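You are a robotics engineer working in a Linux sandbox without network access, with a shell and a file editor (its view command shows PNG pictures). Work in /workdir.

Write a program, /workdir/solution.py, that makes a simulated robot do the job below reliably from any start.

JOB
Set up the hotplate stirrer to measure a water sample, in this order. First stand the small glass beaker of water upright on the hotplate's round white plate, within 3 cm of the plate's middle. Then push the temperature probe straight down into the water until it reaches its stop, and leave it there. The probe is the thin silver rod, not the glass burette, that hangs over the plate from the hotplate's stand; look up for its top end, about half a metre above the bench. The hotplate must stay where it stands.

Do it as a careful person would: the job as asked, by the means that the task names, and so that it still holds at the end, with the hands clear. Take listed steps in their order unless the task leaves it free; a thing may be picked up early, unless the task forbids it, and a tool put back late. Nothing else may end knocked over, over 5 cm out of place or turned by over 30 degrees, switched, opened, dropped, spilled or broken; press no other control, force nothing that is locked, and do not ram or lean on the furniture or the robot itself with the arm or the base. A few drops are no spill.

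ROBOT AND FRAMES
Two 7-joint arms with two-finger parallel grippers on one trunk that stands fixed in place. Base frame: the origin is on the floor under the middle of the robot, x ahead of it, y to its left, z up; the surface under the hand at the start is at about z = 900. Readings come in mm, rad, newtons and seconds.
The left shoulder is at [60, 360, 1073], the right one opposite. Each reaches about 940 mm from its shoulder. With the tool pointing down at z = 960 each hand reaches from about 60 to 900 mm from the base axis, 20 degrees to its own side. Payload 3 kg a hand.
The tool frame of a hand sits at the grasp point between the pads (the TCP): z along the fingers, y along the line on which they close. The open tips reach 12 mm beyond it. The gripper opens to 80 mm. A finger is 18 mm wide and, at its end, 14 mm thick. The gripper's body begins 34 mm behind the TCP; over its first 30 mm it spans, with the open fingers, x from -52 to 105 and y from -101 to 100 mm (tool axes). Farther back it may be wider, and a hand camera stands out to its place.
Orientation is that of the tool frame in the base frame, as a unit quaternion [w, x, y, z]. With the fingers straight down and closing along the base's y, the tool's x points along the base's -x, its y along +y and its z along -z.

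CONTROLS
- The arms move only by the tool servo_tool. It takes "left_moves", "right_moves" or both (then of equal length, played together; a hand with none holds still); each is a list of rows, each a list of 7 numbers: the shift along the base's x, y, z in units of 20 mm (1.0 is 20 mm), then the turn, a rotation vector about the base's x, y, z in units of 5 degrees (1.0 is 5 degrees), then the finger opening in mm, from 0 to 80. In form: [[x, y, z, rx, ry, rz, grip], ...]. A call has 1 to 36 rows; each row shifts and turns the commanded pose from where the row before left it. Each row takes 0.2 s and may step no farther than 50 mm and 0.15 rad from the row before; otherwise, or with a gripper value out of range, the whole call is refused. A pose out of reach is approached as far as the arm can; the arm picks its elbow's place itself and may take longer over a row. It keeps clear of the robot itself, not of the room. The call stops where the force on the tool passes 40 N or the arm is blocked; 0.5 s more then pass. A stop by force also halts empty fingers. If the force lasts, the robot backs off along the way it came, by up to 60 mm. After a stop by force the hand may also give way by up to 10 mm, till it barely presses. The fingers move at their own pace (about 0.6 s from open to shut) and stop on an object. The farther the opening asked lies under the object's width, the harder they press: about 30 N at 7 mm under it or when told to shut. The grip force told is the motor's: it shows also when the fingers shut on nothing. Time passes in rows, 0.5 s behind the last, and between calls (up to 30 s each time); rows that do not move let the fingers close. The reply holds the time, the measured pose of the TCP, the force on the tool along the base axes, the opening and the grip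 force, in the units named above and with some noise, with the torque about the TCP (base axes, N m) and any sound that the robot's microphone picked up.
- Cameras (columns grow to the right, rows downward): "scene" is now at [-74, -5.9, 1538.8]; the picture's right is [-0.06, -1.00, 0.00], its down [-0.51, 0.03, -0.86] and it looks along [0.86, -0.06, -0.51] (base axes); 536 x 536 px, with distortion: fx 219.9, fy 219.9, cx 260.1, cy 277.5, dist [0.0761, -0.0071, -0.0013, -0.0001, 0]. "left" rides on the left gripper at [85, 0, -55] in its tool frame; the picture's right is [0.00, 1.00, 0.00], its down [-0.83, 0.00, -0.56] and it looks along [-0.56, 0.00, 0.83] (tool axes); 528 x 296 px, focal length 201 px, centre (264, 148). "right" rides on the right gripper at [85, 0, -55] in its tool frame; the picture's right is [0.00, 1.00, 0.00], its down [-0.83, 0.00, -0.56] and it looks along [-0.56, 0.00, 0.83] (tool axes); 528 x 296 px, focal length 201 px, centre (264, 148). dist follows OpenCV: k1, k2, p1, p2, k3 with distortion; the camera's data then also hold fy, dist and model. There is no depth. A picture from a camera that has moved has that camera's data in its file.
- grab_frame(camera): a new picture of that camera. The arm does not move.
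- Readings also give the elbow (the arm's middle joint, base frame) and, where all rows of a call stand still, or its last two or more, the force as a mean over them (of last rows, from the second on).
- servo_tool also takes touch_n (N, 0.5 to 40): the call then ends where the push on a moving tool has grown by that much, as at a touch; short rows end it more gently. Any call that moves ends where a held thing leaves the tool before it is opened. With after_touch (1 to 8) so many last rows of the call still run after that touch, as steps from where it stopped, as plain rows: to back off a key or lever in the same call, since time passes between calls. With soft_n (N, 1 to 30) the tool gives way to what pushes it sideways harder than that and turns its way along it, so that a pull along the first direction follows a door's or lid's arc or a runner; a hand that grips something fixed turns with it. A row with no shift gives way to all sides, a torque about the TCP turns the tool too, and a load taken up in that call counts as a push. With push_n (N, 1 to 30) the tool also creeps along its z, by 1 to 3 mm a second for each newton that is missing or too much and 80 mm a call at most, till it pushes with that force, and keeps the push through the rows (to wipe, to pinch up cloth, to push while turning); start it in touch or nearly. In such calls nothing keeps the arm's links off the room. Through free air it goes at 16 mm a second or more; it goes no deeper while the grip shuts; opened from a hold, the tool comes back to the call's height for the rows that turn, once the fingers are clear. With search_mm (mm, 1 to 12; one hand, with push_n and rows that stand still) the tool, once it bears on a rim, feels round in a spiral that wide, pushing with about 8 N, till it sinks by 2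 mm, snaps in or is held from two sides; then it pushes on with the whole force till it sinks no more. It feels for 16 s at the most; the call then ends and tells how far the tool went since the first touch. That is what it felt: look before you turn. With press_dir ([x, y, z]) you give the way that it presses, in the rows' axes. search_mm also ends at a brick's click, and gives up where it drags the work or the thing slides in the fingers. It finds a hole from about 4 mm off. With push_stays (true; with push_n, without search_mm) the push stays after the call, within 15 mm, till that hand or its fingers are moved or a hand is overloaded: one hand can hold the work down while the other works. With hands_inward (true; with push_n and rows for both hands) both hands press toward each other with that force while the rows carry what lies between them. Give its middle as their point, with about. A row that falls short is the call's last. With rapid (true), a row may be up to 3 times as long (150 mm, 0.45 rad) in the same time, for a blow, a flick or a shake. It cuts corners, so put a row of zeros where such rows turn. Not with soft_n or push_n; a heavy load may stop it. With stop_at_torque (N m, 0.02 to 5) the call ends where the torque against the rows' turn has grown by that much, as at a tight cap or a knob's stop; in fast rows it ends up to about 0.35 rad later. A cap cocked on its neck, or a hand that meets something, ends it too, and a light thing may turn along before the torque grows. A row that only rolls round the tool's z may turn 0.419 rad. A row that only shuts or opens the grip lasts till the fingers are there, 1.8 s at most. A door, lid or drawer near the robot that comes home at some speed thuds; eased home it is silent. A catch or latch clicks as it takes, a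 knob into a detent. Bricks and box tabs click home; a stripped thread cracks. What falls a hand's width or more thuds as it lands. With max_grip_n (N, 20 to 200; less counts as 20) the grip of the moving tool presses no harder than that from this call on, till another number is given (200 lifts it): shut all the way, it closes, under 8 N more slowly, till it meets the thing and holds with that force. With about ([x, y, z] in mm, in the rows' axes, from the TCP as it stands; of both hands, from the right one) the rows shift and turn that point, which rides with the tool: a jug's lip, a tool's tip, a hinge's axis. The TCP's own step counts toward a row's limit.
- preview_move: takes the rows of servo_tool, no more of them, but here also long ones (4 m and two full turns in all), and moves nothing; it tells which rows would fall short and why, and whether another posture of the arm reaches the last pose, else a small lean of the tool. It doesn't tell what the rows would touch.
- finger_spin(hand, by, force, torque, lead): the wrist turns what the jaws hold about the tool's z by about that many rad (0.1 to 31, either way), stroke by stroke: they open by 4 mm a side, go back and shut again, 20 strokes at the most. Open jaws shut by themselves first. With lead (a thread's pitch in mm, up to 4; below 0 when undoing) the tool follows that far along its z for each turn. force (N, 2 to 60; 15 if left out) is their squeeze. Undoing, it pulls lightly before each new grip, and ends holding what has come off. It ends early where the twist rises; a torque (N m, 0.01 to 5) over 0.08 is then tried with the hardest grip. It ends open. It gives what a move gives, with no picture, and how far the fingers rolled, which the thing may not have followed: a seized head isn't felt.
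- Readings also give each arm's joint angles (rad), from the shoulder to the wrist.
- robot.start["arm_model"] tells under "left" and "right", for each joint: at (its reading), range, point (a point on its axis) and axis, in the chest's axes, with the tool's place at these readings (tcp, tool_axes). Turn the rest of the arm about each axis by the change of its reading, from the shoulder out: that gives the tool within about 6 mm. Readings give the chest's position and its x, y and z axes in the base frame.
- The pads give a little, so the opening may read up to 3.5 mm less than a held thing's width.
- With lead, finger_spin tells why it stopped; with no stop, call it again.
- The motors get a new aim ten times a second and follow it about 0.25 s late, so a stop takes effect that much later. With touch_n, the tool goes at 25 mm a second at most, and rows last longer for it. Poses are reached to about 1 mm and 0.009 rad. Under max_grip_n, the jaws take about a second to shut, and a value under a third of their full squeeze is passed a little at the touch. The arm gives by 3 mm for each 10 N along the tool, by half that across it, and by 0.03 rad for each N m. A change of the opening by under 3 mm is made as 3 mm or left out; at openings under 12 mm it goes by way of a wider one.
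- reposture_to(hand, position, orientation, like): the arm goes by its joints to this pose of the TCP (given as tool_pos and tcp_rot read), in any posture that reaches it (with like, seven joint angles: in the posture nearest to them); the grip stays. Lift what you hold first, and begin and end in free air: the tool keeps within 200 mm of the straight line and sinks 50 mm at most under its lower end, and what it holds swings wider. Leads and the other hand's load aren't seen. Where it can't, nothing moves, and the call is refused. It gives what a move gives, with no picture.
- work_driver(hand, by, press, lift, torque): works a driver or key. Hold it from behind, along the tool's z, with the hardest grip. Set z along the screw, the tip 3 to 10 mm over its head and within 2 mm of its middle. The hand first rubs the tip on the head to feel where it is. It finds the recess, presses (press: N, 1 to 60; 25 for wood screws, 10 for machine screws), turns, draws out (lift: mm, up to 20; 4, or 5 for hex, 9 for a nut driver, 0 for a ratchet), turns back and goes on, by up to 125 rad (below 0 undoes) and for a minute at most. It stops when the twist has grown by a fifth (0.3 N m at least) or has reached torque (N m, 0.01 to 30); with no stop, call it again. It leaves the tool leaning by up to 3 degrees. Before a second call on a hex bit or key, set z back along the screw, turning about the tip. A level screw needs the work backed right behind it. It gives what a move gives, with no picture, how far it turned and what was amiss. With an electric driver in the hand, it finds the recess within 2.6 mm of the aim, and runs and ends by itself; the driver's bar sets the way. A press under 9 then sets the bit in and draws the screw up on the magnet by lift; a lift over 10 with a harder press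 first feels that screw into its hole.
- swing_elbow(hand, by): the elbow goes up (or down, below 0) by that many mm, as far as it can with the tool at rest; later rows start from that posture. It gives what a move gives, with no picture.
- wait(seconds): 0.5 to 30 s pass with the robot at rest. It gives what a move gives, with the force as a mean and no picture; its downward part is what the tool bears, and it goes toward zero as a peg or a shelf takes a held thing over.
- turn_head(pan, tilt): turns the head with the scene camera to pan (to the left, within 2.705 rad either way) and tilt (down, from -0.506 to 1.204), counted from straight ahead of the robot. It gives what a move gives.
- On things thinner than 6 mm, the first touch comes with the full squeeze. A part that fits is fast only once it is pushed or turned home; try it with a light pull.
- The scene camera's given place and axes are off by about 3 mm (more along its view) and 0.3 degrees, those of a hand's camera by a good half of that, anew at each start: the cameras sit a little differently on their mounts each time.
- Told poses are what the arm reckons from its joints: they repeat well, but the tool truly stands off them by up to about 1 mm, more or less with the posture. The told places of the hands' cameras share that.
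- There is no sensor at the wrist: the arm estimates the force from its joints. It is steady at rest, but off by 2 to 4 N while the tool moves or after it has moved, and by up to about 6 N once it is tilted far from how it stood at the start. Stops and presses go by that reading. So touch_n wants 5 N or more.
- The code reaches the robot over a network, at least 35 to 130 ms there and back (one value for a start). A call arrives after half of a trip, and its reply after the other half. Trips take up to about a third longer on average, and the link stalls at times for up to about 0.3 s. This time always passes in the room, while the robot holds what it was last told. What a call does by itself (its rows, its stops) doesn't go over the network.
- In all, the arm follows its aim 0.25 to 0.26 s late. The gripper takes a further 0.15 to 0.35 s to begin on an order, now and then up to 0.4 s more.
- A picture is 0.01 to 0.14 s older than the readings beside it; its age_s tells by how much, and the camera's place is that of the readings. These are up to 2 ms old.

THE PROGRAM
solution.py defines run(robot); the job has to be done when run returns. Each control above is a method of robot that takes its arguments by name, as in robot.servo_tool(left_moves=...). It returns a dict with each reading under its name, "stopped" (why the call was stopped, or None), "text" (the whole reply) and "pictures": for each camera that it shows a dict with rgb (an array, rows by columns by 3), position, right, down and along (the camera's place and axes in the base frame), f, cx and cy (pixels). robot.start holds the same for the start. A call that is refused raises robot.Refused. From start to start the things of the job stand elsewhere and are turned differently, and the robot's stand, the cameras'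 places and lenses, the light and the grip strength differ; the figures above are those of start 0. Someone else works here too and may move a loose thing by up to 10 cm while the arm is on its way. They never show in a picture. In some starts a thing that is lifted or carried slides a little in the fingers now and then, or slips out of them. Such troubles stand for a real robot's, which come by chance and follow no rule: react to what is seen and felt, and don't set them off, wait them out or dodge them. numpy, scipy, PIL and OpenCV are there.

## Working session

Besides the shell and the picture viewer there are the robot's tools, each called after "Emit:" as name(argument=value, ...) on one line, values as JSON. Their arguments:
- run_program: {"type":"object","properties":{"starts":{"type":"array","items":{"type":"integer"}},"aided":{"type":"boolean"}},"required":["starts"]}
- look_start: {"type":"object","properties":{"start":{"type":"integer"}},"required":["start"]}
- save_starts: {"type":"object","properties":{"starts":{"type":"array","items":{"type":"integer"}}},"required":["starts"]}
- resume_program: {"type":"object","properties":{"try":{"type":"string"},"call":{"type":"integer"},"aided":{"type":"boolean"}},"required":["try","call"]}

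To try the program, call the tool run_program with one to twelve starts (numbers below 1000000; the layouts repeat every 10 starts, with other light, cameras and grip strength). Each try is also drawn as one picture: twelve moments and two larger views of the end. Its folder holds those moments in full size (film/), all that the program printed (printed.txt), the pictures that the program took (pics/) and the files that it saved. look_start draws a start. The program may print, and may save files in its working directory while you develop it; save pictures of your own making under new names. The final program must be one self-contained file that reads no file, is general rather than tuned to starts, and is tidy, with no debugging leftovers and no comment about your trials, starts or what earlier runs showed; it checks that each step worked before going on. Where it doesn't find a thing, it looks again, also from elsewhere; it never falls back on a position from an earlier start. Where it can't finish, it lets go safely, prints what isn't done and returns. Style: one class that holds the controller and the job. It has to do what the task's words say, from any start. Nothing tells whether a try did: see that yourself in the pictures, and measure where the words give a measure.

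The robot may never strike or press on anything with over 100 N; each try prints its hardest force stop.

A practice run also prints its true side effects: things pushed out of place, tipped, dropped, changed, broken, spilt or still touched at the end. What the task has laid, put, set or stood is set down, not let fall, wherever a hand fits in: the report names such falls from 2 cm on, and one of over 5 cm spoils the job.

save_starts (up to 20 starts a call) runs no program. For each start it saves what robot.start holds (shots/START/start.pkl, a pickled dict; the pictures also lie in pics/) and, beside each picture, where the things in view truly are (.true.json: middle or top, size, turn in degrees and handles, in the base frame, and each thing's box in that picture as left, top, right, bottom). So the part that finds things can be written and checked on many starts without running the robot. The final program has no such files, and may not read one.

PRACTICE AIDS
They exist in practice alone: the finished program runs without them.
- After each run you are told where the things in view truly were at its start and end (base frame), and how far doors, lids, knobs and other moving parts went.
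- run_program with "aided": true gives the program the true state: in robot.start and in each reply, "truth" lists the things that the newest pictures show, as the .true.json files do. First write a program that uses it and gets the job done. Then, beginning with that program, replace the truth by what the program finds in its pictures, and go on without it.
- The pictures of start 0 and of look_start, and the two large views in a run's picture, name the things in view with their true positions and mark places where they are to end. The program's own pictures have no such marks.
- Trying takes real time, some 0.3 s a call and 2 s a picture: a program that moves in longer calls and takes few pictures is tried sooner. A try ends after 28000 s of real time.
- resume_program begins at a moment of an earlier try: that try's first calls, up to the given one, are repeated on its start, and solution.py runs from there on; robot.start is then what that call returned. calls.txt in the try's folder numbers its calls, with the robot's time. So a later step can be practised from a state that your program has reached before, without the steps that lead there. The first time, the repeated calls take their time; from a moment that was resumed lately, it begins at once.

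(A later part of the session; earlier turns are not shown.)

Emit:
run_program(starts=[110,111,112,113,114,115,116,117,118,119])

```text
start 110: the program ran to its end; ended at 84 s after 59 calls; force stops 0; side effects: none; picture: runs/027_start110/film.png
truly, at the start (base frame, mm): small glass beaker middle [365.0, -55.0, 936.0], turned 82.0 degrees; round hot plate top [613.0, -79.0, 983.0], turned -90.0 degrees; temperature probe middle [630.0, -68.0, 1350.0], slid to 0.0 (shut 0.0, open 108.0); plastic stopper middle [545.0, 433.0, 1109.0], turned -90.0 degrees; burette middle [604.0, -77.0, 1278.0], turned -90.0 degrees; stoppered tube middle [545.0, 433.0, 1007.0], turned -90.0 degrees; burette valve middle [612.0, -96.0, 1150.0], turned to 0.0 degrees (shut 0.0, open 180.0); glass stopper middle [804.0, 303.0, 1097.0], turned -98.0 degrees; nozzle cap middle [519.0, 533.0, 1035.0], turned -40.0 degrees; heating mantle middle [605.0, -412.0, 974.0], turned -90.0 degrees; mantle knob middle [522.0, -453.0, 964.0], turned to 0.0 degrees (shut 0.0, open 270.0); round flask middle [413.0, -281.0, 1017.0], turned 123.0 degrees; glass stopper middle [816.0, 181.0, 1108.0], turned 110.0 degrees; volumetric flask middle [592.0, 359.0, 965.0], turned -8.0 degrees; volumetric flask middle [543.0, 358.0, 966.0], turned -42.0 degrees; volumetric flask middle [592.0, 275.0, 972.0], turned -21.0 degrees
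truly, at the end (base frame, mm): small glass beaker middle [624.0, -73.0, 1019.0], turned 81.0 degrees; round hot plate top [613.0, -78.0, 983.0], turned -90.0 degrees; temperature probe middle [630.0, -68.0, 1242.0], slid to 108.0 (shut 0.0, open 108.0); plastic stopper middle [545.0, 433.0, 1109.0], turned -90.0 degrees; burette middle [604.0, -77.0, 1278.0], turned -90.0 degrees; stoppered tube middle [545.0, 433.0, 1007.0], turned -90.0 degrees; glass stopper middle [804.0, 303.0, 1097.0], turned -98.0 degrees; round flask middle [413.0, -281.0, 1017.0], turned 123.0 degrees; burette valve middle [612.0, -96.0, 1150.0], turned to 0.0 degrees (shut 0.0, open 180.0); nozzle cap middle [519.0, 533.0, 1035.0], turned -40.0 degrees; glass stopper middle [816.0, 181.0, 1108.0], turned 110.0 degrees; volumetric flask middle [592.0, 359.0, 965.0], turned -8.0 degrees; volumetric flask middle [543.0, 358.0, 966.0], turned -42.0 degrees; volumetric flask middle [592.0, 275.0, 972.0], turned -21.0 degrees; stir knob middle [483.0, -97.0, 951.0], turned to 0.0 degrees (shut 0.0, open 270.0); volumetric flask middle [484.0, 351.0, 967.0], turned -16.0 degrees
truly, parts that move: temperature probe slides from 0 (shut) to 108 (open) mm: 0 at the start, 0 to 108 on the way, 108 at the end; burette valve turns from 0 (shut) to 180 (open) degrees: 0 at the start, 0 to 0 on the way, 0 at the end; mantle knob turns from 0 (shut) to 270 (open) degrees: 0 at the start, 0 to 0 on the way, 0 at the end; stir knob turns from 0 (shut) to 270 (open) degrees: 0 at the start, 0 to 0 on the way, 0 at the end; heat knob turns from 0 (shut) to 270 (open) degrees: 0 at the start, 0 to 0 on the way, 0 at the end; hotplate power switch turns from 0 (shut) to 24 (open) degrees: 0 at the start, 0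 to 0 on the way, 0 at the end; pear funnel stopcock turns from 0 (shut) to 90 (open) degrees: 90 at the start, 90 to 90 on the way, 90 at the end; top stirrer drawer unit drawer slides from 0 (shut) to 475 (open) mm: 0 at the start, 0 to 0 on the way, 0 at the end
The plate's middle is at x 612, y -79.
The beaker stands 12 mm from the plate's middle and 8 mm from the probe's line.
The finger went 109.2 mm down from the probe's top.
The beaker stands 13 mm from the plate's middle and 7 mm from the probe's line.
Done: the beaker stands on the plate and the probe is down at its stop.

start 111: the program ran to its end; ended at 93 s after 59 calls; force stops 0; side effects: none; picture: runs/027_start111/film.png
truly, at the start (base frame, mm): small glass beaker middle [560.0, -22.0, 936.0], turned -129.0 degrees; round hot plate top [813.0, 21.0, 983.0], turned -90.0 degrees; temperature probe middle [830.0, 32.0, 1350.0], slid to 0.0 (shut 0.0, open 108.0); plastic stopper middle [745.0, 533.0, 1109.0], turned -90.0 degrees; round flask middle [613.0, -181.0, 1017.0], turned 123.0 degrees; volumetric flask middle [618.0, 376.0, 967.0], turned -3.0 degrees; volumetric flask middle [609.0, 424.0, 969.0], turned -50.0 degrees; mantle knob middle [722.0, -353.0, 964.0], turned to 0.0 degrees (shut 0.0, open 270.0); volumetric flask middle [674.0, 372.0, 969.0], turned -29.0 degrees; stoppered tube middle [745.0, 533.0, 1007.0], turned -90.0 degrees; volumetric flask middle [684.0, 451.0, 967.0], turned -16.0 degrees; volumetric flask middle [727.0, 369.0, 970.0], turned 5.0 degrees; burette middle [804.0, 23.0, 1278.0], turned -90.0 degrees; volumetric flask middle [743.0, 458.0, 966.0], turned -42.0 degrees; heating mantle middle [805.0, -312.0, 974.0], turned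 -90.0 degrees; nozzle cap middle [719.0, 633.0, 1035.0], turned -40.0 degrees
truly, at the end (base frame, mm): small glass beaker middle [826.0, 29.0, 1019.0], turned -115.0 degrees; round hot plate top [813.0, 21.0, 983.0], turned -90.0 degrees; temperature probe middle [830.0, 32.0, 1242.0], slid to 108.0 (shut 0.0, open 108.0); burette middle [804.0, 23.0, 1278.0], turned -90.0 degrees; plastic stopper middle [745.0, 533.0, 1109.0], turned -90.0 degrees; round flask middle [613.0, -181.0, 1017.0], turned 123.0 degrees; burette valve middle [812.0, 4.0, 1150.0], turned to 0.0 degrees (shut 0.0, open 180.0); volumetric flask middle [618.0, 376.0, 967.0], turned -3.0 degrees; volumetric flask middle [609.0, 424.0, 969.0], turned -50.0 degrees; stir knob middle [683.0, 3.0, 951.0], turned to 0.0 degrees (shut 0.0, open 270.0); volumetric flask middle [674.0, 372.0, 969.0], turned -29.0 degrees; stoppered tube middle [745.0, 533.0, 1007.0], turned -90.0 degrees; heat knob middle [683.0, 69.0, 951.0], turned to 0.0 degrees (shut 0.0, open 270.0); volumetric flask middle [684.0, 451.0, 967.0], turned -16.0 degrees; volumetric flask middle [727.0, 369.0, 970.0], turned 5.0 degrees; hotplate power switch middle [748.0, -64.0, 930.0], turned to 0.0 degrees (shut 0.0, open 24.0)
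truly, parts that move: temperature probe slides from 0 (shut) to 108 (open) mm: 0 at the start, 0 to 108 on the way, 108 at the end; mantle knob turns from 0 (shut) to 270 (open) degrees: 0 at the start, 0 to 0 on the way, 0 at the end; burette valve turns from 0 (shut) to 180 (open) degrees: 0 at the start, 0 to 0 on the way, 0 at the end; stir knob turns from 0 (shut) to 270 (open) degrees: 0 at the start, 0 to 0 on the way, 0 at the end; heat knob turns from 0 (shut) to 270 (open) degrees: 0 at the start, 0 to 0 on the way, 0 at the end; hotplate power switch turns from 0 (shut) to 24 (open) degrees: 0 at the start, 0 to 0 on the way, 0 at the end; pear funnel stopcock turns from 0 (shut) to 90 (open) degrees: 90 at the start, 90 to 90 on the way, 90 at the end; top stirrer drawer unit drawer slides from 0 (shut) to 475 (open) mm: 0 at the start, 0 to 0 on the way, 0 at the end
The plate's middle is at x 813, y 20.
The beaker stands 16 mm from the plate's middle and 4 mm from the probe's line.
The finger went 110.0 mm down from the probe's top.
The beaker stands 16 mm from the plate's middle and 4 mm from the probe's line.
Done: the beaker stands on the plate and the probe is down at its stop.

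start 112: the program ran to its end; ended at 86 s after 58 calls; force stops 0; side effects: none; picture: runs/027_start112/film.png
truly, at the start (base frame, mm): small glass beaker middle [364.0, 65.0, 936.0], turned -74.0 degrees; round hot plate top [613.0, 21.0, 983.0], turned -90.0 degrees; temperature probe middle [630.0, 32.0, 1350.0], slid to 0.0 (shut 0.0, open 108.0); plastic stopper middle [545.0, 533.0, 1109.0], turned -90.0 degrees; glass stopper middle [804.0, 403.0, 1097.0], turned -98.0 degrees; glass stopper middle [816.0, 281.0, 1108.0], turned 110.0 degrees; burette middle [604.0, 23.0, 1278.0], turned -90.0 degrees; stoppered tube middle [545.0, 533.0, 1007.0], turned -90.0 degrees; mantle knob middle [522.0, -353.0, 964.0], turned to 0.0 degrees (shut 0.0, open 270.0); heating mantle middle [605.0, -312.0, 974.0], turned -90.0 degrees; volumetric flask middle [592.0, 375.0, 972.0], turned -21.0 degrees; volumetric flask middle [527.0, 369.0, 970.0], turned 5.0 degrees; volumetric flask middle [661.0, 372.0, 971.0], turned -47.0 degrees; volumetric flask middle [474.0, 372.0, 969.0], turned -29.0 degrees; volumetric flask middle [592.0, 459.0, 965.0], turned -8.0 degrees; volumetric flask middle [543.0, 458.0, 966.0], turned -42.0 degrees
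truly, at the end (base frame, mm): small glass beaker middle [622.0, 29.0, 1019.0], turned -74.0 degrees; round hot plate top [613.0, 21.0, 983.0], turned -90.0 degrees; temperature probe middle [630.0, 32.0, 1242.0], slid to 108.0 (shut 0.0, open 108.0); plastic stopper middle [545.0, 533.0, 1109.0], turned -90.0 degrees; burette middle [604.0, 23.0, 1278.0], turned -90.0 degrees; glass stopper middle [804.0, 403.0, 1097.0], turned -98.0 degrees; round flask middle [413.0, -181.0, 1017.0], turned 123.0 degrees; burette valve middle [612.0, 4.0, 1150.0], turned to 0.0 degrees (shut 0.0, open 180.0); glass stopper middle [816.0, 281.0, 1108.0], turned 110.0 degrees; stoppered tube middle [545.0, 533.0, 1007.0], turned -90.0 degrees; volumetric flask middle [592.0, 375.0, 972.0], turned -21.0 degrees; volumetric flask middle [527.0, 369.0, 970.0], turned 5.0 degrees; volumetric flask middle [661.0, 372.0, 971.0], turned -47.0 degrees; stir knob middle [483.0, 3.0, 951.0], turned to 0.0 degrees (shut 0.0, open 270.0); volumetric flask middle [474.0, 372.0, 969.0], turned -29.0 degrees; volumetric flask middle [592.0, 459.0, 965.0], turned -8.0 degrees
truly, parts that move: temperature probe slides from 0 (shut) to 108 (open) mm: 0 at the start, 0 to 108 on the way, 108 at the end; mantle knob turns from 0 (shut) to 270 (open) degrees: 0 at the start, 0 to 0 on the way, 0 at the end; burette valve turns from 0 (shut) to 180 (open) degrees: 0 at the start, 0 to 0 on the way, 0 at the end; stir knob turns from 0 (shut) to 270 (open) degrees: 0 at the start, 0 to 0 on the way, 0 at the end; heat knob turns from 0 (shut) to 270 (open) degrees: 0 at the start, 0 to 0 on the way, 0 at the end; hotplate power switch turns from 0 (shut) to 24 (open) degrees: 0 at the start, 0 to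 0 on the way, 0 at the end; pear funnel stopcock turns from 0 (shut) to 90 (open) degrees: 90 at the start, 90 to 90 on the way, 90 at the end; top stirrer drawer unit drawer slides from 0 (shut) to 475 (open) mm: 0 at the start, 0 to 0 on the way, 0 at the end
The plate's middle is at x 612, y 21.
The beaker stands 12 mm from the plate's middle and 8 mm from the probe's line.
The finger went 109.8 mm down from the probe's top.
The beaker stands 12 mm from the plate's middle and 8 mm from the probe's line.
Done: the beaker stands on the plate and the probe is down at its stop.

start 113: the program ran to its end; ended at 87 s after 59 calls; force stops 0; side effects: none; picture: runs/027_start113/film.png
truly, at the start (base frame, mm): small glass beaker middle [395.0, 58.0, 936.0], turned -103.0 degrees; round hot plate top [663.0, 21.0, 983.0], turned -90.0 degrees; temperature probe middle [680.0, 32.0, 1350.0], slid to 0.0 (shut 0.0, open 108.0); plastic stopper middle [595.0, 533.0, 1109.0], turned -90.0 degrees; mantle knob middle [572.0, -353.0, 964.0], turned to 0.0 degrees (shut 0.0, open 270.0); burette middle [654.0, 23.0, 1278.0], turned -90.0 degrees; stoppered tube middle [595.0, 533.0, 1007.0], turned -90.0 degrees; glass stopper middle [854.0, 403.0, 1097.0], turned -98.0 degrees; heating mantle middle [655.0, -312.0, 974.0], turned -90.0 degrees; volumetric flask middle [577.0, 369.0, 970.0], turned 5.0 degrees; glass stopper middle [866.0, 281.0, 1108.0], turned 110.0 degrees; volumetric flask middle [524.0, 372.0, 969.0], turned -29.0 degrees; volumetric flask middle [642.0, 375.0, 972.0], turned -21.0 degrees; volumetric flask middle [534.0, 451.0, 967.0], turned -16.0 degrees; round flask middle [463.0, -181.0, 1017.0], turned 123.0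 degrees; volumetric flask middle [593.0, 458.0, 966.0], turned -42.0 degrees
truly, at the end (base frame, mm): small glass beaker middle [673.0, 30.0, 1019.0], turned -103.0 degrees; round hot plate top [663.0, 22.0, 983.0], turned -90.0 degrees; temperature probe middle [680.0, 32.0, 1242.0], slid to 108.0 (shut 0.0, open 108.0); plastic stopper middle [595.0, 533.0, 1109.0], turned -90.0 degrees; burette middle [654.0, 23.0, 1278.0], turned -90.0 degrees; round flask middle [463.0, -181.0, 1017.0], turned 123.0 degrees; burette valve middle [662.0, 4.0, 1150.0], turned to 0.0 degrees (shut 0.0, open 180.0); stoppered tube middle [595.0, 533.0, 1007.0], turned -90.0 degrees; glass stopper middle [854.0, 403.0, 1097.0], turned -98.0 degrees; volumetric flask middle [577.0, 369.0, 970.0], turned 5.0 degrees; glass stopper middle [866.0, 281.0, 1108.0], turned 110.0 degrees; volumetric flask middle [524.0, 372.0, 969.0], turned -29.0 degrees; volumetric flask middle [642.0, 375.0, 972.0], turned -21.0 degrees; stir knob middle [533.0, 3.0, 951.0], turned to 0.0 degrees (shut 0.0, open 270.0); volumetric flask middle [534.0, 451.0, 967.0], turned -16.0 degrees; volumetric flask middle [593.0, 458.0, 966.0], turned -42.0 degrees
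truly, parts that move: temperature probe slides from 0 (shut) to 108 (open) mm: 0 at the start, 0 to 108 on the way, 108 at the end; mantle knob turns from 0 (shut) to 270 (open) degrees: 0 at the start, 0 to 0 on the way, 0 at the end; burette valve turns from 0 (shut) to 180 (open) degrees: 0 at the start, 0 to 0 on the way, 0 at the end; stir knob turns from 0 (shut) to 270 (open) degrees: 0 at the start, 0 to 0 on the way, 0 at the end; heat knob turns from 0 (shut) to 270 (open) degrees: 0 at the start, 0 to 0 on the way, 0 at the end; hotplate power switch turns from 0 (shut) to 24 (open) degrees: 0 at the start, 0 to 0 on the way, 0 at the end; pear funnel stopcock turns from 0 (shut) to 90 (open) degrees: 90 at the start, 90 to 90 on the way, 90 at the end; top stirrer drawer unit drawer slides from 0 (shut) to 475 (open) mm: 0 at the start, 0 to 0 on the way, 0 at the end
The plate's middle is at x 662, y 22.
The beaker stands 15 mm from the plate's middle and 5 mm from the probe's line.
The finger went 108.2 mm down from the probe's top.
The beaker stands 13 mm from the plate's middle and 7 mm from the probe's line.
Done: the beaker stands on the plate and the probe is down at its stop.

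start 114: the program ran to its end; ended at 87 s after 59 calls; force stops 0; side effects: none; picture: runs/027_start114/film.png
truly, at the start (base frame, mm): small glass beaker middle [425.0, 98.0, 936.0], turned 62.0 degrees; round hot plate top [663.0, 71.0, 983.0], turned -90.0 degrees; temperature probe middle [680.0, 82.0, 1350.0], slid to 0.0 (shut 0.0, open 108.0); mantle knob middle [572.0, -303.0, 964.0], turned to 0.0 degrees (shut 0.0, open 270.0); heating mantle middle [655.0, -262.0, 974.0], turned -90.0 degrees; small glass beaker middle [605.0, -460.0, 936.0], turned -94.0 degrees; round flask middle [463.0, -131.0, 1017.0], turned 123.0 degrees; glass plate middle [673.0, -259.0, 903.0], turned -90.0 degrees; burette middle [654.0, 73.0, 1278.0], turned -90.0 degrees
truly, at the end (base frame, mm): small glass beaker middle [673.0, 80.0, 1019.0], turned 64.0 degrees; round hot plate top [663.0, 71.0, 983.0], turned -90.0 degrees; temperature probe middle [680.0, 82.0, 1242.0], slid to 108.0 (shut 0.0, open 108.0); burette middle [654.0, 73.0, 1278.0], turned -90.0 degrees; round flask middle [463.0, -131.0, 1017.0], turned 123.0 degrees; burette valve middle [662.0, 54.0, 1150.0], turned to 0.0 degrees (shut 0.0, open 180.0); stir knob middle [533.0, 53.0, 951.0], turned to 0.0 degrees (shut 0.0, open 270.0); heat knob middle [533.0, 119.0, 951.0], turned to 0.0 degrees (shut 0.0, open 270.0); hotplate power switch middle [598.0, -14.0, 930.0], turned to 0.0 degrees (shut 0.0, open 24.0); small separating funnel middle [384.0, 223.0, 923.0], turned -93.0 degrees; hotplate stirrer middle [639.0, 79.0, 1180.0], turned -90.0 degrees
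truly, parts that move: temperature probe slides from 0 (shut) to 108 (open) mm: 0 at the start, 0 to 108 on the way, 108 at the end; mantle knob turns from 0 (shut) to 270 (open) degrees: 0 at the start, 0 to 0 on the way, 0 at the end; burette valve turns from 0 (shut) to 180 (open) degrees: 0 at the start, 0 to 0 on the way, 0 at the end; stir knob turns from 0 (shut) to 270 (open) degrees: 0 at the start, 0 to 0 on the way, 0 at the end; heat knob turns from 0 (shut) to 270 (open) degrees: 0 at the start, 0 to 0 on the way, 0 at the end; hotplate power switch turns from 0 (shut) to 24 (open) degrees: 0 at the start, 0 to 0 on the way, 0 at the end; pear funnel stopcock turns from 0 (shut) to 90 (open) degrees: 90 at the start, 90 to 90 on the way, 90 at the end; top stirrer drawer unit drawer slides from 0 (shut) to 475 (open) mm: 0 at the start, 0 to 0 on the way, 0 at the end
The plate's middle is at x 662, y 71.
The beaker stands 13 mm from the plate's middle and 7 mm from the probe's line.
The finger went 108.8 mm down from the probe's top.
The beaker stands 14 mm from the plate's middle and 6 mm from the probe's line.
Done: the beaker stands on the plate and the probe is down at its stop.

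start 115: the program ran to its end; ended at 84 s after 59 calls; force stops 0; side effects: none; picture: runs/027_start115/film.png
truly, at the start (base frame, mm): small glass beaker middle [381.0, 3.0, 936.0], turned -5.0 degrees; round hot plate top [613.0, 21.0, 983.0], turned -90.0 degrees; temperature probe middle [630.0, 32.0, 1350.0], slid to 0.0 (shut 0.0, open 108.0); plastic stopper middle [545.0, 533.0, 1109.0], turned -90.0 degrees; glass stopper middle [804.0, 403.0, 1097.0], turned -98.0 degrees; glass stopper middle [816.0, 281.0, 1108.0], turned 110.0 degrees; burette middle [604.0, 23.0, 1278.0], turned -90.0 degrees; stoppered tube middle [545.0, 533.0, 1007.0], turned -90.0 degrees; mantle knob middle [522.0, -353.0, 964.0], turned to 0.0 degrees (shut 0.0, open 270.0); heating mantle middle [605.0, -312.0, 974.0], turned -90.0 degrees; volumetric flask middle [592.0, 375.0, 972.0], turned -21.0 degrees; volumetric flask middle [527.0, 369.0, 970.0], turned 5.0 degrees; volumetric flask middle [661.0, 372.0, 971.0], turned -47.0 degrees; volumetric flask middle [474.0, 372.0, 969.0], turned -29.0 degrees; volumetric flask middle [592.0, 459.0, 965.0], turned -8.0 degrees; volumetric flask middle [543.0, 458.0, 966.0], turned -42.0 degrees
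truly, at the end (base frame, mm): small glass beaker middle [625.0, 29.0, 1019.0], turned -5.0 degrees; round hot plate top [613.0, 22.0, 983.0], turned -90.0 degrees; temperature probe middle [630.0, 32.0, 1242.0], slid to 108.0 (shut 0.0, open 108.0); plastic stopper middle [545.0, 533.0, 1109.0], turned -90.0 degrees; burette middle [604.0, 23.0, 1278.0], turned -90.0 degrees; glass stopper middle [804.0, 403.0, 1097.0], turned -98.0 degrees; burette valve middle [612.0, 4.0, 1150.0], turned to 0.0 degrees (shut 0.0, open 180.0); round flask middle [413.0, -181.0, 1017.0], turned 123.0 degrees; glass stopper middle [816.0, 281.0, 1108.0], turned 110.0 degrees; stoppered tube middle [545.0, 533.0, 1007.0], turned -90.0 degrees; volumetric flask middle [592.0, 375.0, 972.0], turned -21.0 degrees; volumetric flask middle [527.0, 369.0, 970.0], turned 5.0 degrees; stir knob middle [483.0, 3.0, 951.0], turned to 0.0 degrees (shut 0.0, open 270.0); volumetric flask middle [661.0, 372.0, 971.0], turned -47.0 degrees; volumetric flask middle [474.0, 372.0, 969.0], turned -29.0 degrees; volumetric flask middle [592.0, 459.0, 965.0], turned -8.0 degrees
truly, parts that move: temperature probe slides from 0 (shut) to 108 (open) mm: 0 at the start, 0 to 108 on the way, 108 at the end; mantle knob turns from 0 (shut) to 270 (open) degrees: 0 at the start, 0 to 0 on the way, 0 at the end; burette valve turns from 0 (shut) to 180 (open) degrees: 0 at the start, 0 to 0 on the way, 0 at the end; stir knob turns from 0 (shut) to 270 (open) degrees: 0 at the start, 0 to 0 on the way, 0 at the end; heat knob turns from 0 (shut) to 270 (open) degrees: 0 at the start, 0 to 0 on the way, 0 at the end; hotplate power switch turns from 0 (shut) to 24 (open) degrees: 0 at the start, 0 to 0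 on the way, 0 at the end; pear funnel stopcock turns from 0 (shut) to 90 (open) degrees: 90 at the start, 90 to 90 on the way, 90 at the end; top stirrer drawer unit drawer slides from 0 (shut) to 475 (open) mm: 0 at the start, 0 to 0 on the way, 0 at the end
The plate's middle is at x 612, y 22.
The beaker stands 14 mm from the plate's middle and 5 mm from the probe's line.
The finger went 109.3 mm down from the probe's top.
The beaker stands 15 mm from the plate's middle and 5 mm from the probe's line.
Done: the beaker stands on the plate and the probe is down at its stop.

start 116: the program ran to its end; ended at 82 s after 58 calls; force stops 0; side effects: none; picture: runs/027_start116/film.png
truly, at the start (base frame, mm): small glass beaker middle [452.0, 84.0, 936.0], turned -8.0 degrees; round hot plate top [713.0, 21.0, 983.0], turned -90.0 degrees; temperature probe middle [730.0, 32.0, 1350.0], slid to 0.0 (shut 0.0, open 108.0); plastic stopper middle [645.0, 533.0, 1109.0], turned -90.0 degrees; mantle knob middle [622.0, -353.0, 964.0], turned to 0.0 degrees (shut 0.0, open 270.0); stoppered tube middle [645.0, 533.0, 1007.0], turned -90.0 degrees; burette middle [704.0, 23.0, 1278.0], turned -90.0 degrees; volumetric flask middle [574.0, 372.0, 969.0], turned -29.0 degrees; volumetric flask middle [627.0, 369.0, 970.0], turned 5.0 degrees; round flask middle [513.0, -181.0, 1017.0], turned 123.0 degrees; volumetric flask middle [518.0, 376.0, 967.0], turned -3.0 degrees; heating mantle middle [705.0, -312.0, 974.0], turned -90.0 degrees; volumetric flask middle [509.0, 424.0, 969.0], turned -50.0 degrees; volumetric flask middle [584.0, 451.0, 967.0], turned -16.0 degrees; volumetric flask middle [692.0, 375.0, 972.0], turned -21.0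 degrees; volumetric flask middle [643.0, 458.0, 966.0], turned -42.0 degrees
truly, at the end (base frame, mm): small glass beaker middle [723.0, 31.0, 1019.0], turned -9.0 degrees; round hot plate top [713.0, 22.0, 983.0], turned -90.0 degrees; temperature probe middle [730.0, 32.0, 1242.0], slid to 108.0 (shut 0.0, open 108.0); plastic stopper middle [645.0, 533.0, 1109.0], turned -90.0 degrees; burette middle [704.0, 23.0, 1278.0], turned -90.0 degrees; round flask middle [513.0, -181.0, 1017.0], turned 123.0 degrees; burette valve middle [712.0, 4.0, 1150.0], turned to 0.0 degrees (shut 0.0, open 180.0); stoppered tube middle [645.0, 533.0, 1007.0], turned -90.0 degrees; volumetric flask middle [574.0, 372.0, 969.0], turned -29.0 degrees; volumetric flask middle [627.0, 369.0, 970.0], turned 5.0 degrees; volumetric flask middle [518.0, 376.0, 967.0], turned -3.0 degrees; stir knob middle [583.0, 3.0, 951.0], turned to 0.0 degrees (shut 0.0, open 270.0); volumetric flask middle [509.0, 424.0, 969.0], turned -50.0 degrees; volumetric flask middle [584.0, 451.0, 967.0], turned -16.0 degrees; volumetric flask middle [692.0, 375.0, 972.0], turned -21.0 degrees; volumetric flask middle [643.0, 458.0, 966.0], turned -42.0 degrees
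truly, parts that move: temperature probe slides from 0 (shut) to 108 (open) mm: 0 at the start, 0 to 108 on the way, 108 at the end; mantle knob turns from 0 (shut) to 270 (open) degrees: 0 at the start, 0 to 0 on the way, 0 at the end; burette valve turns from 0 (shut) to 180 (open) degrees: 0 at the start, 0 to 0 on the way, 0 at the end; stir knob turns from 0 (shut) to 270 (open) degrees: 0 at the start, 0 to 0 on the way, 0 at the end; heat knob turns from 0 (shut) to 270 (open) degrees: 0 at the start, 0 to 0 on the way, 0 at the end; hotplate power switch turns from 0 (shut) to 24 (open) degrees: 0 at the start, 0 to 0 on the way, 0 at the end; pear funnel stopcock turns from 0 (shut) to 90 (open) degrees: 90 at the start, 90 to 90 on the way, 90 at the end; top stirrer drawer unit drawer slides from 0 (shut) to 475 (open) mm: 0 at the start, 0 to 0 on the way, 0 at the end
The plate's middle is at x 713, y 23.
The beaker stands 14 mm from the plate's middle and 6 mm from the probe's line.
The finger went 108.3 mm down from the probe's top.
The beaker stands 14 mm from the plate's middle and 6 mm from the probe's line.
Done: the beaker stands on the plate and the probe is down at its stop.

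start 117: the program ran to its end; ended at 86 s after 58 calls; force stops 0; side effects: none; picture: runs/027_start117/film.png
truly, at the start (base frame, mm): small glass beaker middle [490.0, -111.0, 936.0], turned -96.0 degrees; round hot plate top [713.0, -179.0, 983.0], turned -90.0 degrees; temperature probe middle [730.0, -168.0, 1350.0], slid to 0.0 (shut 0.0, open 108.0); plastic stopper middle [645.0, 333.0, 1109.0], turned -90.0 degrees; nozzle cap middle [619.0, 433.0, 1035.0], turned -40.0 degrees; stoppered tube middle [645.0, 333.0, 1007.0], turned -90.0 degrees; dispensing bottle middle [619.0, 433.0, 960.0], turned -40.0 degrees; volumetric flask middle [584.0, 251.0, 967.0], turned -16.0 degrees; volumetric flask middle [643.0, 258.0, 966.0], turned -42.0 degrees; volumetric flask middle [509.0, 224.0, 969.0], turned -50.0 degrees; volumetric flask middle [692.0, 259.0, 965.0], turned -8.0 degrees; long test tube rack middle [712.0, 321.0, 940.0], turned 0.0 degrees; volumetric flask middle [574.0, 172.0, 969.0], turned -29.0 degrees; volumetric flask middle [518.0, 176.0, 967.0], turned -3.0 degrees; volumetric flask middle [627.0, 169.0, 970.0], turned 5.0 degrees; glass stopper middle [664.0, 714.0, 1099.0], turned 110.0 degrees
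truly, at the end (base frame, mm): small glass beaker middle [724.0, -172.0, 1019.0], turned -98.0 degrees; round hot plate top [713.0, -178.0, 983.0], turned -90.0 degrees; temperature probe middle [730.0, -168.0, 1242.0], slid to 108.0 (shut 0.0, open 108.0); plastic stopper middle [645.0, 333.0, 1109.0], turned -90.0 degrees; burette middle [704.0, -177.0, 1278.0], turned -90.0 degrees; nozzle cap middle [619.0, 433.0, 1035.0], turned -40.0 degrees; stoppered tube middle [645.0, 333.0, 1007.0], turned -90.0 degrees; burette valve middle [712.0, -196.0, 1150.0], turned to 0.0 degrees (shut 0.0, open 180.0); round flask middle [513.0, -381.0, 1017.0], turned 123.0 degrees; dispensing bottle middle [619.0, 433.0, 960.0], turned -40.0 degrees; stir knob middle [583.0, -197.0, 951.0], turned to 0.0 degrees (shut 0.0, open 270.0); volumetric flask middle [584.0, 251.0, 967.0], turned -16.0 degrees; volumetric flask middle [643.0, 258.0, 966.0], turned -42.0 degrees; heat knob middle [583.0, -131.0, 951.0], turned to 0.0 degrees (shut 0.0, open 270.0); volumetric flask middle [509.0, 224.0, 969.0], turned -50.0 degrees; volumetric flask middle [692.0, 259.0, 965.0], turned -8.0 degrees
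truly, parts that move: temperature probe slides from 0 (shut) to 108 (open) mm: 0 at the start, 0 to 108 on the way, 108 at the end; burette valve turns from 0 (shut) to 180 (open) degrees: 0 at the start, 0 to 0 on the way, 0 at the end; stir knob turns from 0 (shut) to 270 (open) degrees: 0 at the start, 0 to 0 on the way, 0 at the end; heat knob turns from 0 (shut) to 270 (open) degrees: 0 at the start, 0 to 0 on the way, 0 at the end; pear funnel stopcock turns from 0 (shut) to 90 (open) degrees: 90 at the start, 90 to 90 on the way, 90 at the end; top stirrer drawer unit drawer slides from 0 (shut) to 475 (open) mm: 0 at the start, 0 to 0 on the way, 0 at the end; hotplate power switch turns from 0 (shut) to 24 (open) degrees: 0 at the start, 0 to 0 on the way, 0 at the end; mantle knob turns from 0 (shut) to 270 (open) degrees: 0 at the start, 0 to 0 on the way, 0 at the end
The plate's middle is at x 712, y -178.
The beaker stands 13 mm from the plate's middle and 7 mm from the probe's line.
The finger went 108.9 mm down from the probe's top.
The beaker stands 13 mm from the plate's middle and 7 mm from the probe's line.
Done: the beaker stands on the plate and the probe is down at its stop.

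start 118: the program ran to its end; ended at 85 s after 58 calls; force stops 0; side effects: none; picture: runs/027_start118/film.png
truly, at the start (base frame, mm): small glass beaker middle [423.0, 27.0, 936.0], turned -4.0 degrees; round hot plate top [663.0, 71.0, 983.0], turned -90.0 degrees; temperature probe middle [680.0, 82.0, 1350.0], slid to 0.0 (shut 0.0, open 108.0); burette middle [654.0, 73.0, 1278.0], turned -90.0 degrees; plastic stopper middle [595.0, 583.0, 1109.0], turned -90.0 degrees; mantle knob middle [572.0, -303.0, 964.0], turned to 0.0 degrees (shut 0.0, open 270.0); glass stopper middle [866.0, 331.0, 1108.0], turned 110.0 degrees; burette valve middle [662.0, 54.0, 1150.0], turned to 0.0 degrees (shut 0.0, open 180.0); glass stopper middle [854.0, 453.0, 1097.0], turned -98.0 degrees; volumetric flask middle [577.0, 419.0, 970.0], turned 5.0 degrees; heating mantle middle [655.0, -262.0, 974.0], turned -90.0 degrees; volumetric flask middle [524.0, 422.0, 969.0], turned -29.0 degrees; volumetric flask middle [642.0, 425.0, 972.0], turned -21.0 degrees; stoppered tube middle [595.0, 583.0, 1007.0], turned -90.0 degrees; volumetric flask middle [468.0, 426.0, 967.0], turned -3.0 degrees; small glass beaker middle [605.0, -460.0, 936.0], turned -94.0 degrees
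truly, at the end (base frame, mm): small glass beaker middle [674.0, 80.0, 1019.0], turned 6.0 degrees; round hot plate top [663.0, 72.0, 983.0], turned -90.0 degrees; temperature probe middle [680.0, 82.0, 1242.0], slid to 108.0 (shut 0.0, open 108.0); burette middle [654.0, 73.0, 1278.0], turned -90.0 degrees; plastic stopper middle [595.0, 583.0, 1109.0], turned -90.0 degrees; round flask middle [463.0, -131.0, 1017.0], turned 123.0 degrees; burette valve middle [662.0, 54.0, 1150.0], turned to 0.0 degrees (shut 0.0, open 180.0); glass stopper middle [866.0, 331.0, 1108.0], turned 110.0 degrees; glass stopper middle [854.0, 453.0, 1097.0], turned -98.0 degrees; volumetric flask middle [577.0, 419.0, 970.0], turned 5.0 degrees; volumetric flask middle [524.0, 422.0, 969.0], turned -29.0 degrees; stir knob middle [533.0, 53.0, 951.0], turned to 0.0 degrees (shut 0.0, open 270.0); volumetric flask middle [642.0, 425.0, 972.0], turned -21.0 degrees; stoppered tube middle [595.0, 583.0, 1007.0], turned -90.0 degrees; volumetric flask middle [468.0, 426.0, 967.0], turned -3.0 degrees; heat knob middle [533.0, 119.0, 951.0], turned to 0.0 degrees (shut 0.0, open 270.0)
truly, parts that move: temperature probe slides from 0 (shut) to 108 (open) mm: 0 at the start, 0 to 108 on the way, 108 at the end; mantle knob turns from 0 (shut) to 270 (open) degrees: 0 at the start, 0 to 0 on the way, 0 at the end; burette valve turns from 0 (shut) to 180 (open) degrees: 0 at the start, 0 to 0 on the way, 0 at the end; stir knob turns from 0 (shut) to 270 (open) degrees: 0 at the start, 0 to 0 on the way, 0 at the end; heat knob turns from 0 (shut) to 270 (open) degrees: 0 at the start, 0 to 0 on the way, 0 at the end; hotplate power switch turns from 0 (shut) to 24 (open) degrees: 0 at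 the start, 0 to 0 on the way, 0 at the end; pear funnel stopcock turns from 0 (shut) to 90 (open) degrees: 90 at the start, 90 to 90 on the way, 90 at the end; top stirrer drawer unit drawer slides from 0 (shut) to 475 (open) mm: 0 at the start, 0 to 0 on the way, 0 at the end
The plate's middle is at x 662, y 71.
The beaker stands 13 mm from the plate's middle and 7 mm from the probe's line.
The finger went 109.2 mm down from the probe's top.
The beaker stands 14 mm from the plate's middle and 6 mm from the probe's line.
Done: the beaker stands on the plate and the probe is down at its stop.

start 119: the program ran to its end; ended at 93 s after 59 calls; force stops 0; side effects: none; picture: runs/027_start119/film.png
truly, at the start (base frame, mm): small glass beaker middle [401.0, 83.0, 936.0], turned -156.0 degrees; round hot plate top [663.0, 71.0, 983.0], turned -90.0 degrees; temperature probe middle [680.0, 82.0, 1350.0], slid to 0.0 (shut 0.0, open 108.0); burette middle [654.0, 73.0, 1278.0], turned -90.0 degrees; plastic stopper middle [595.0, 583.0, 1109.0], turned -90.0 degrees; mantle knob middle [572.0, -303.0, 964.0], turned to 0.0 degrees (shut 0.0, open 270.0); glass stopper middle [866.0, 331.0, 1108.0], turned 110.0 degrees; burette valve middle [662.0, 54.0, 1150.0], turned to 0.0 degrees (shut 0.0, open 180.0); glass stopper middle [854.0, 453.0, 1097.0], turned -98.0 degrees; volumetric flask middle [577.0, 419.0, 970.0], turned 5.0 degrees; heating mantle middle [655.0, -262.0, 974.0], turned -90.0 degrees; volumetric flask middle [524.0, 422.0, 969.0], turned -29.0 degrees; volumetric flask middle [642.0, 425.0, 972.0], turned -21.0 degrees; stoppered tube middle [595.0, 583.0, 1007.0], turned -90.0 degrees; volumetric flask middle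 [468.0, 426.0, 967.0], turned -3.0 degrees; small glass beaker middle [605.0, -460.0, 936.0], turned -94.0 degrees
truly, at the end (base frame, mm): small glass beaker middle [676.0, 80.0, 1019.0], turned -158.0 degrees; round hot plate top [663.0, 72.0, 983.0], turned -90.0 degrees; temperature probe middle [680.0, 82.0, 1242.0], slid to 108.0 (shut 0.0, open 108.0); burette middle [654.0, 73.0, 1278.0], turned -90.0 degrees; plastic stopper middle [595.0, 583.0, 1109.0], turned -90.0 degrees; round flask middle [463.0, -131.0, 1017.0], turned 123.0 degrees; burette valve middle [662.0, 54.0, 1150.0], turned to 0.0 degrees (shut 0.0, open 180.0); glass stopper middle [866.0, 331.0, 1108.0], turned 110.0 degrees; glass stopper middle [854.0, 453.0, 1097.0], turned -98.0 degrees; volumetric flask middle [577.0, 419.0, 970.0], turned 5.0 degrees; volumetric flask middle [524.0, 422.0, 969.0], turned -29.0 degrees; stir knob middle [533.0, 53.0, 951.0], turned to 0.0 degrees (shut 0.0, open 270.0); volumetric flask middle [642.0, 425.0, 972.0], turned -21.0 degrees; stoppered tube middle [595.0, 583.0, 1007.0], turned -90.0 degrees; volumetric flask middle [468.0, 426.0, 967.0], turned -3.0 degrees; heat knob middle [533.0, 119.0, 951.0], turned to 0.0 degrees (shut 0.0, open 270.0)
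truly, parts that move: temperature probe slides from 0 (shut) to 108 (open) mm: 0 at the start, 0 to 108 on the way, 108 at the end; mantle knob turns from 0 (shut) to 270 (open) degrees: 0 at the start, 0 to 0 on the way, 0 at the end; burette valve turns from 0 (shut) to 180 (open) degrees: 0 at the start, 0 to 0 on the way, 0 at the end; stir knob turns from 0 (shut) to 270 (open) degrees: 0 at the start, 0 to 0 on the way, 0 at the end; heat knob turns from 0 (shut) to 270 (open) degrees: 0 at the start, 0 to 0 on the way, 0 at the end; hotplate power switch turns from 0 (shut) to 24 (open) degrees: 0 at the start, 0 to 0 on the way, 0 at the end; pear funnel stopcock turns from 0 (shut) to 90 (open) degrees: 90 at the start, 90 to 90 on the way, 90 at the end; top stirrer drawer unit drawer slides from 0 (shut) to 475 (open) mm: 0 at the start, 0 to 0 on the way, 0 at the end
The plate's middle is at x 662, y 71.
The beaker stands 15 mm from the plate's middle and 5 mm from the probe's line.
The finger went 109.6 mm down from the probe's top.
The beaker stands 17 mm from the plate's middle and 3 mm from the probe's line.
Done: the beaker stands on the plate and the probe is down at its stop.
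```

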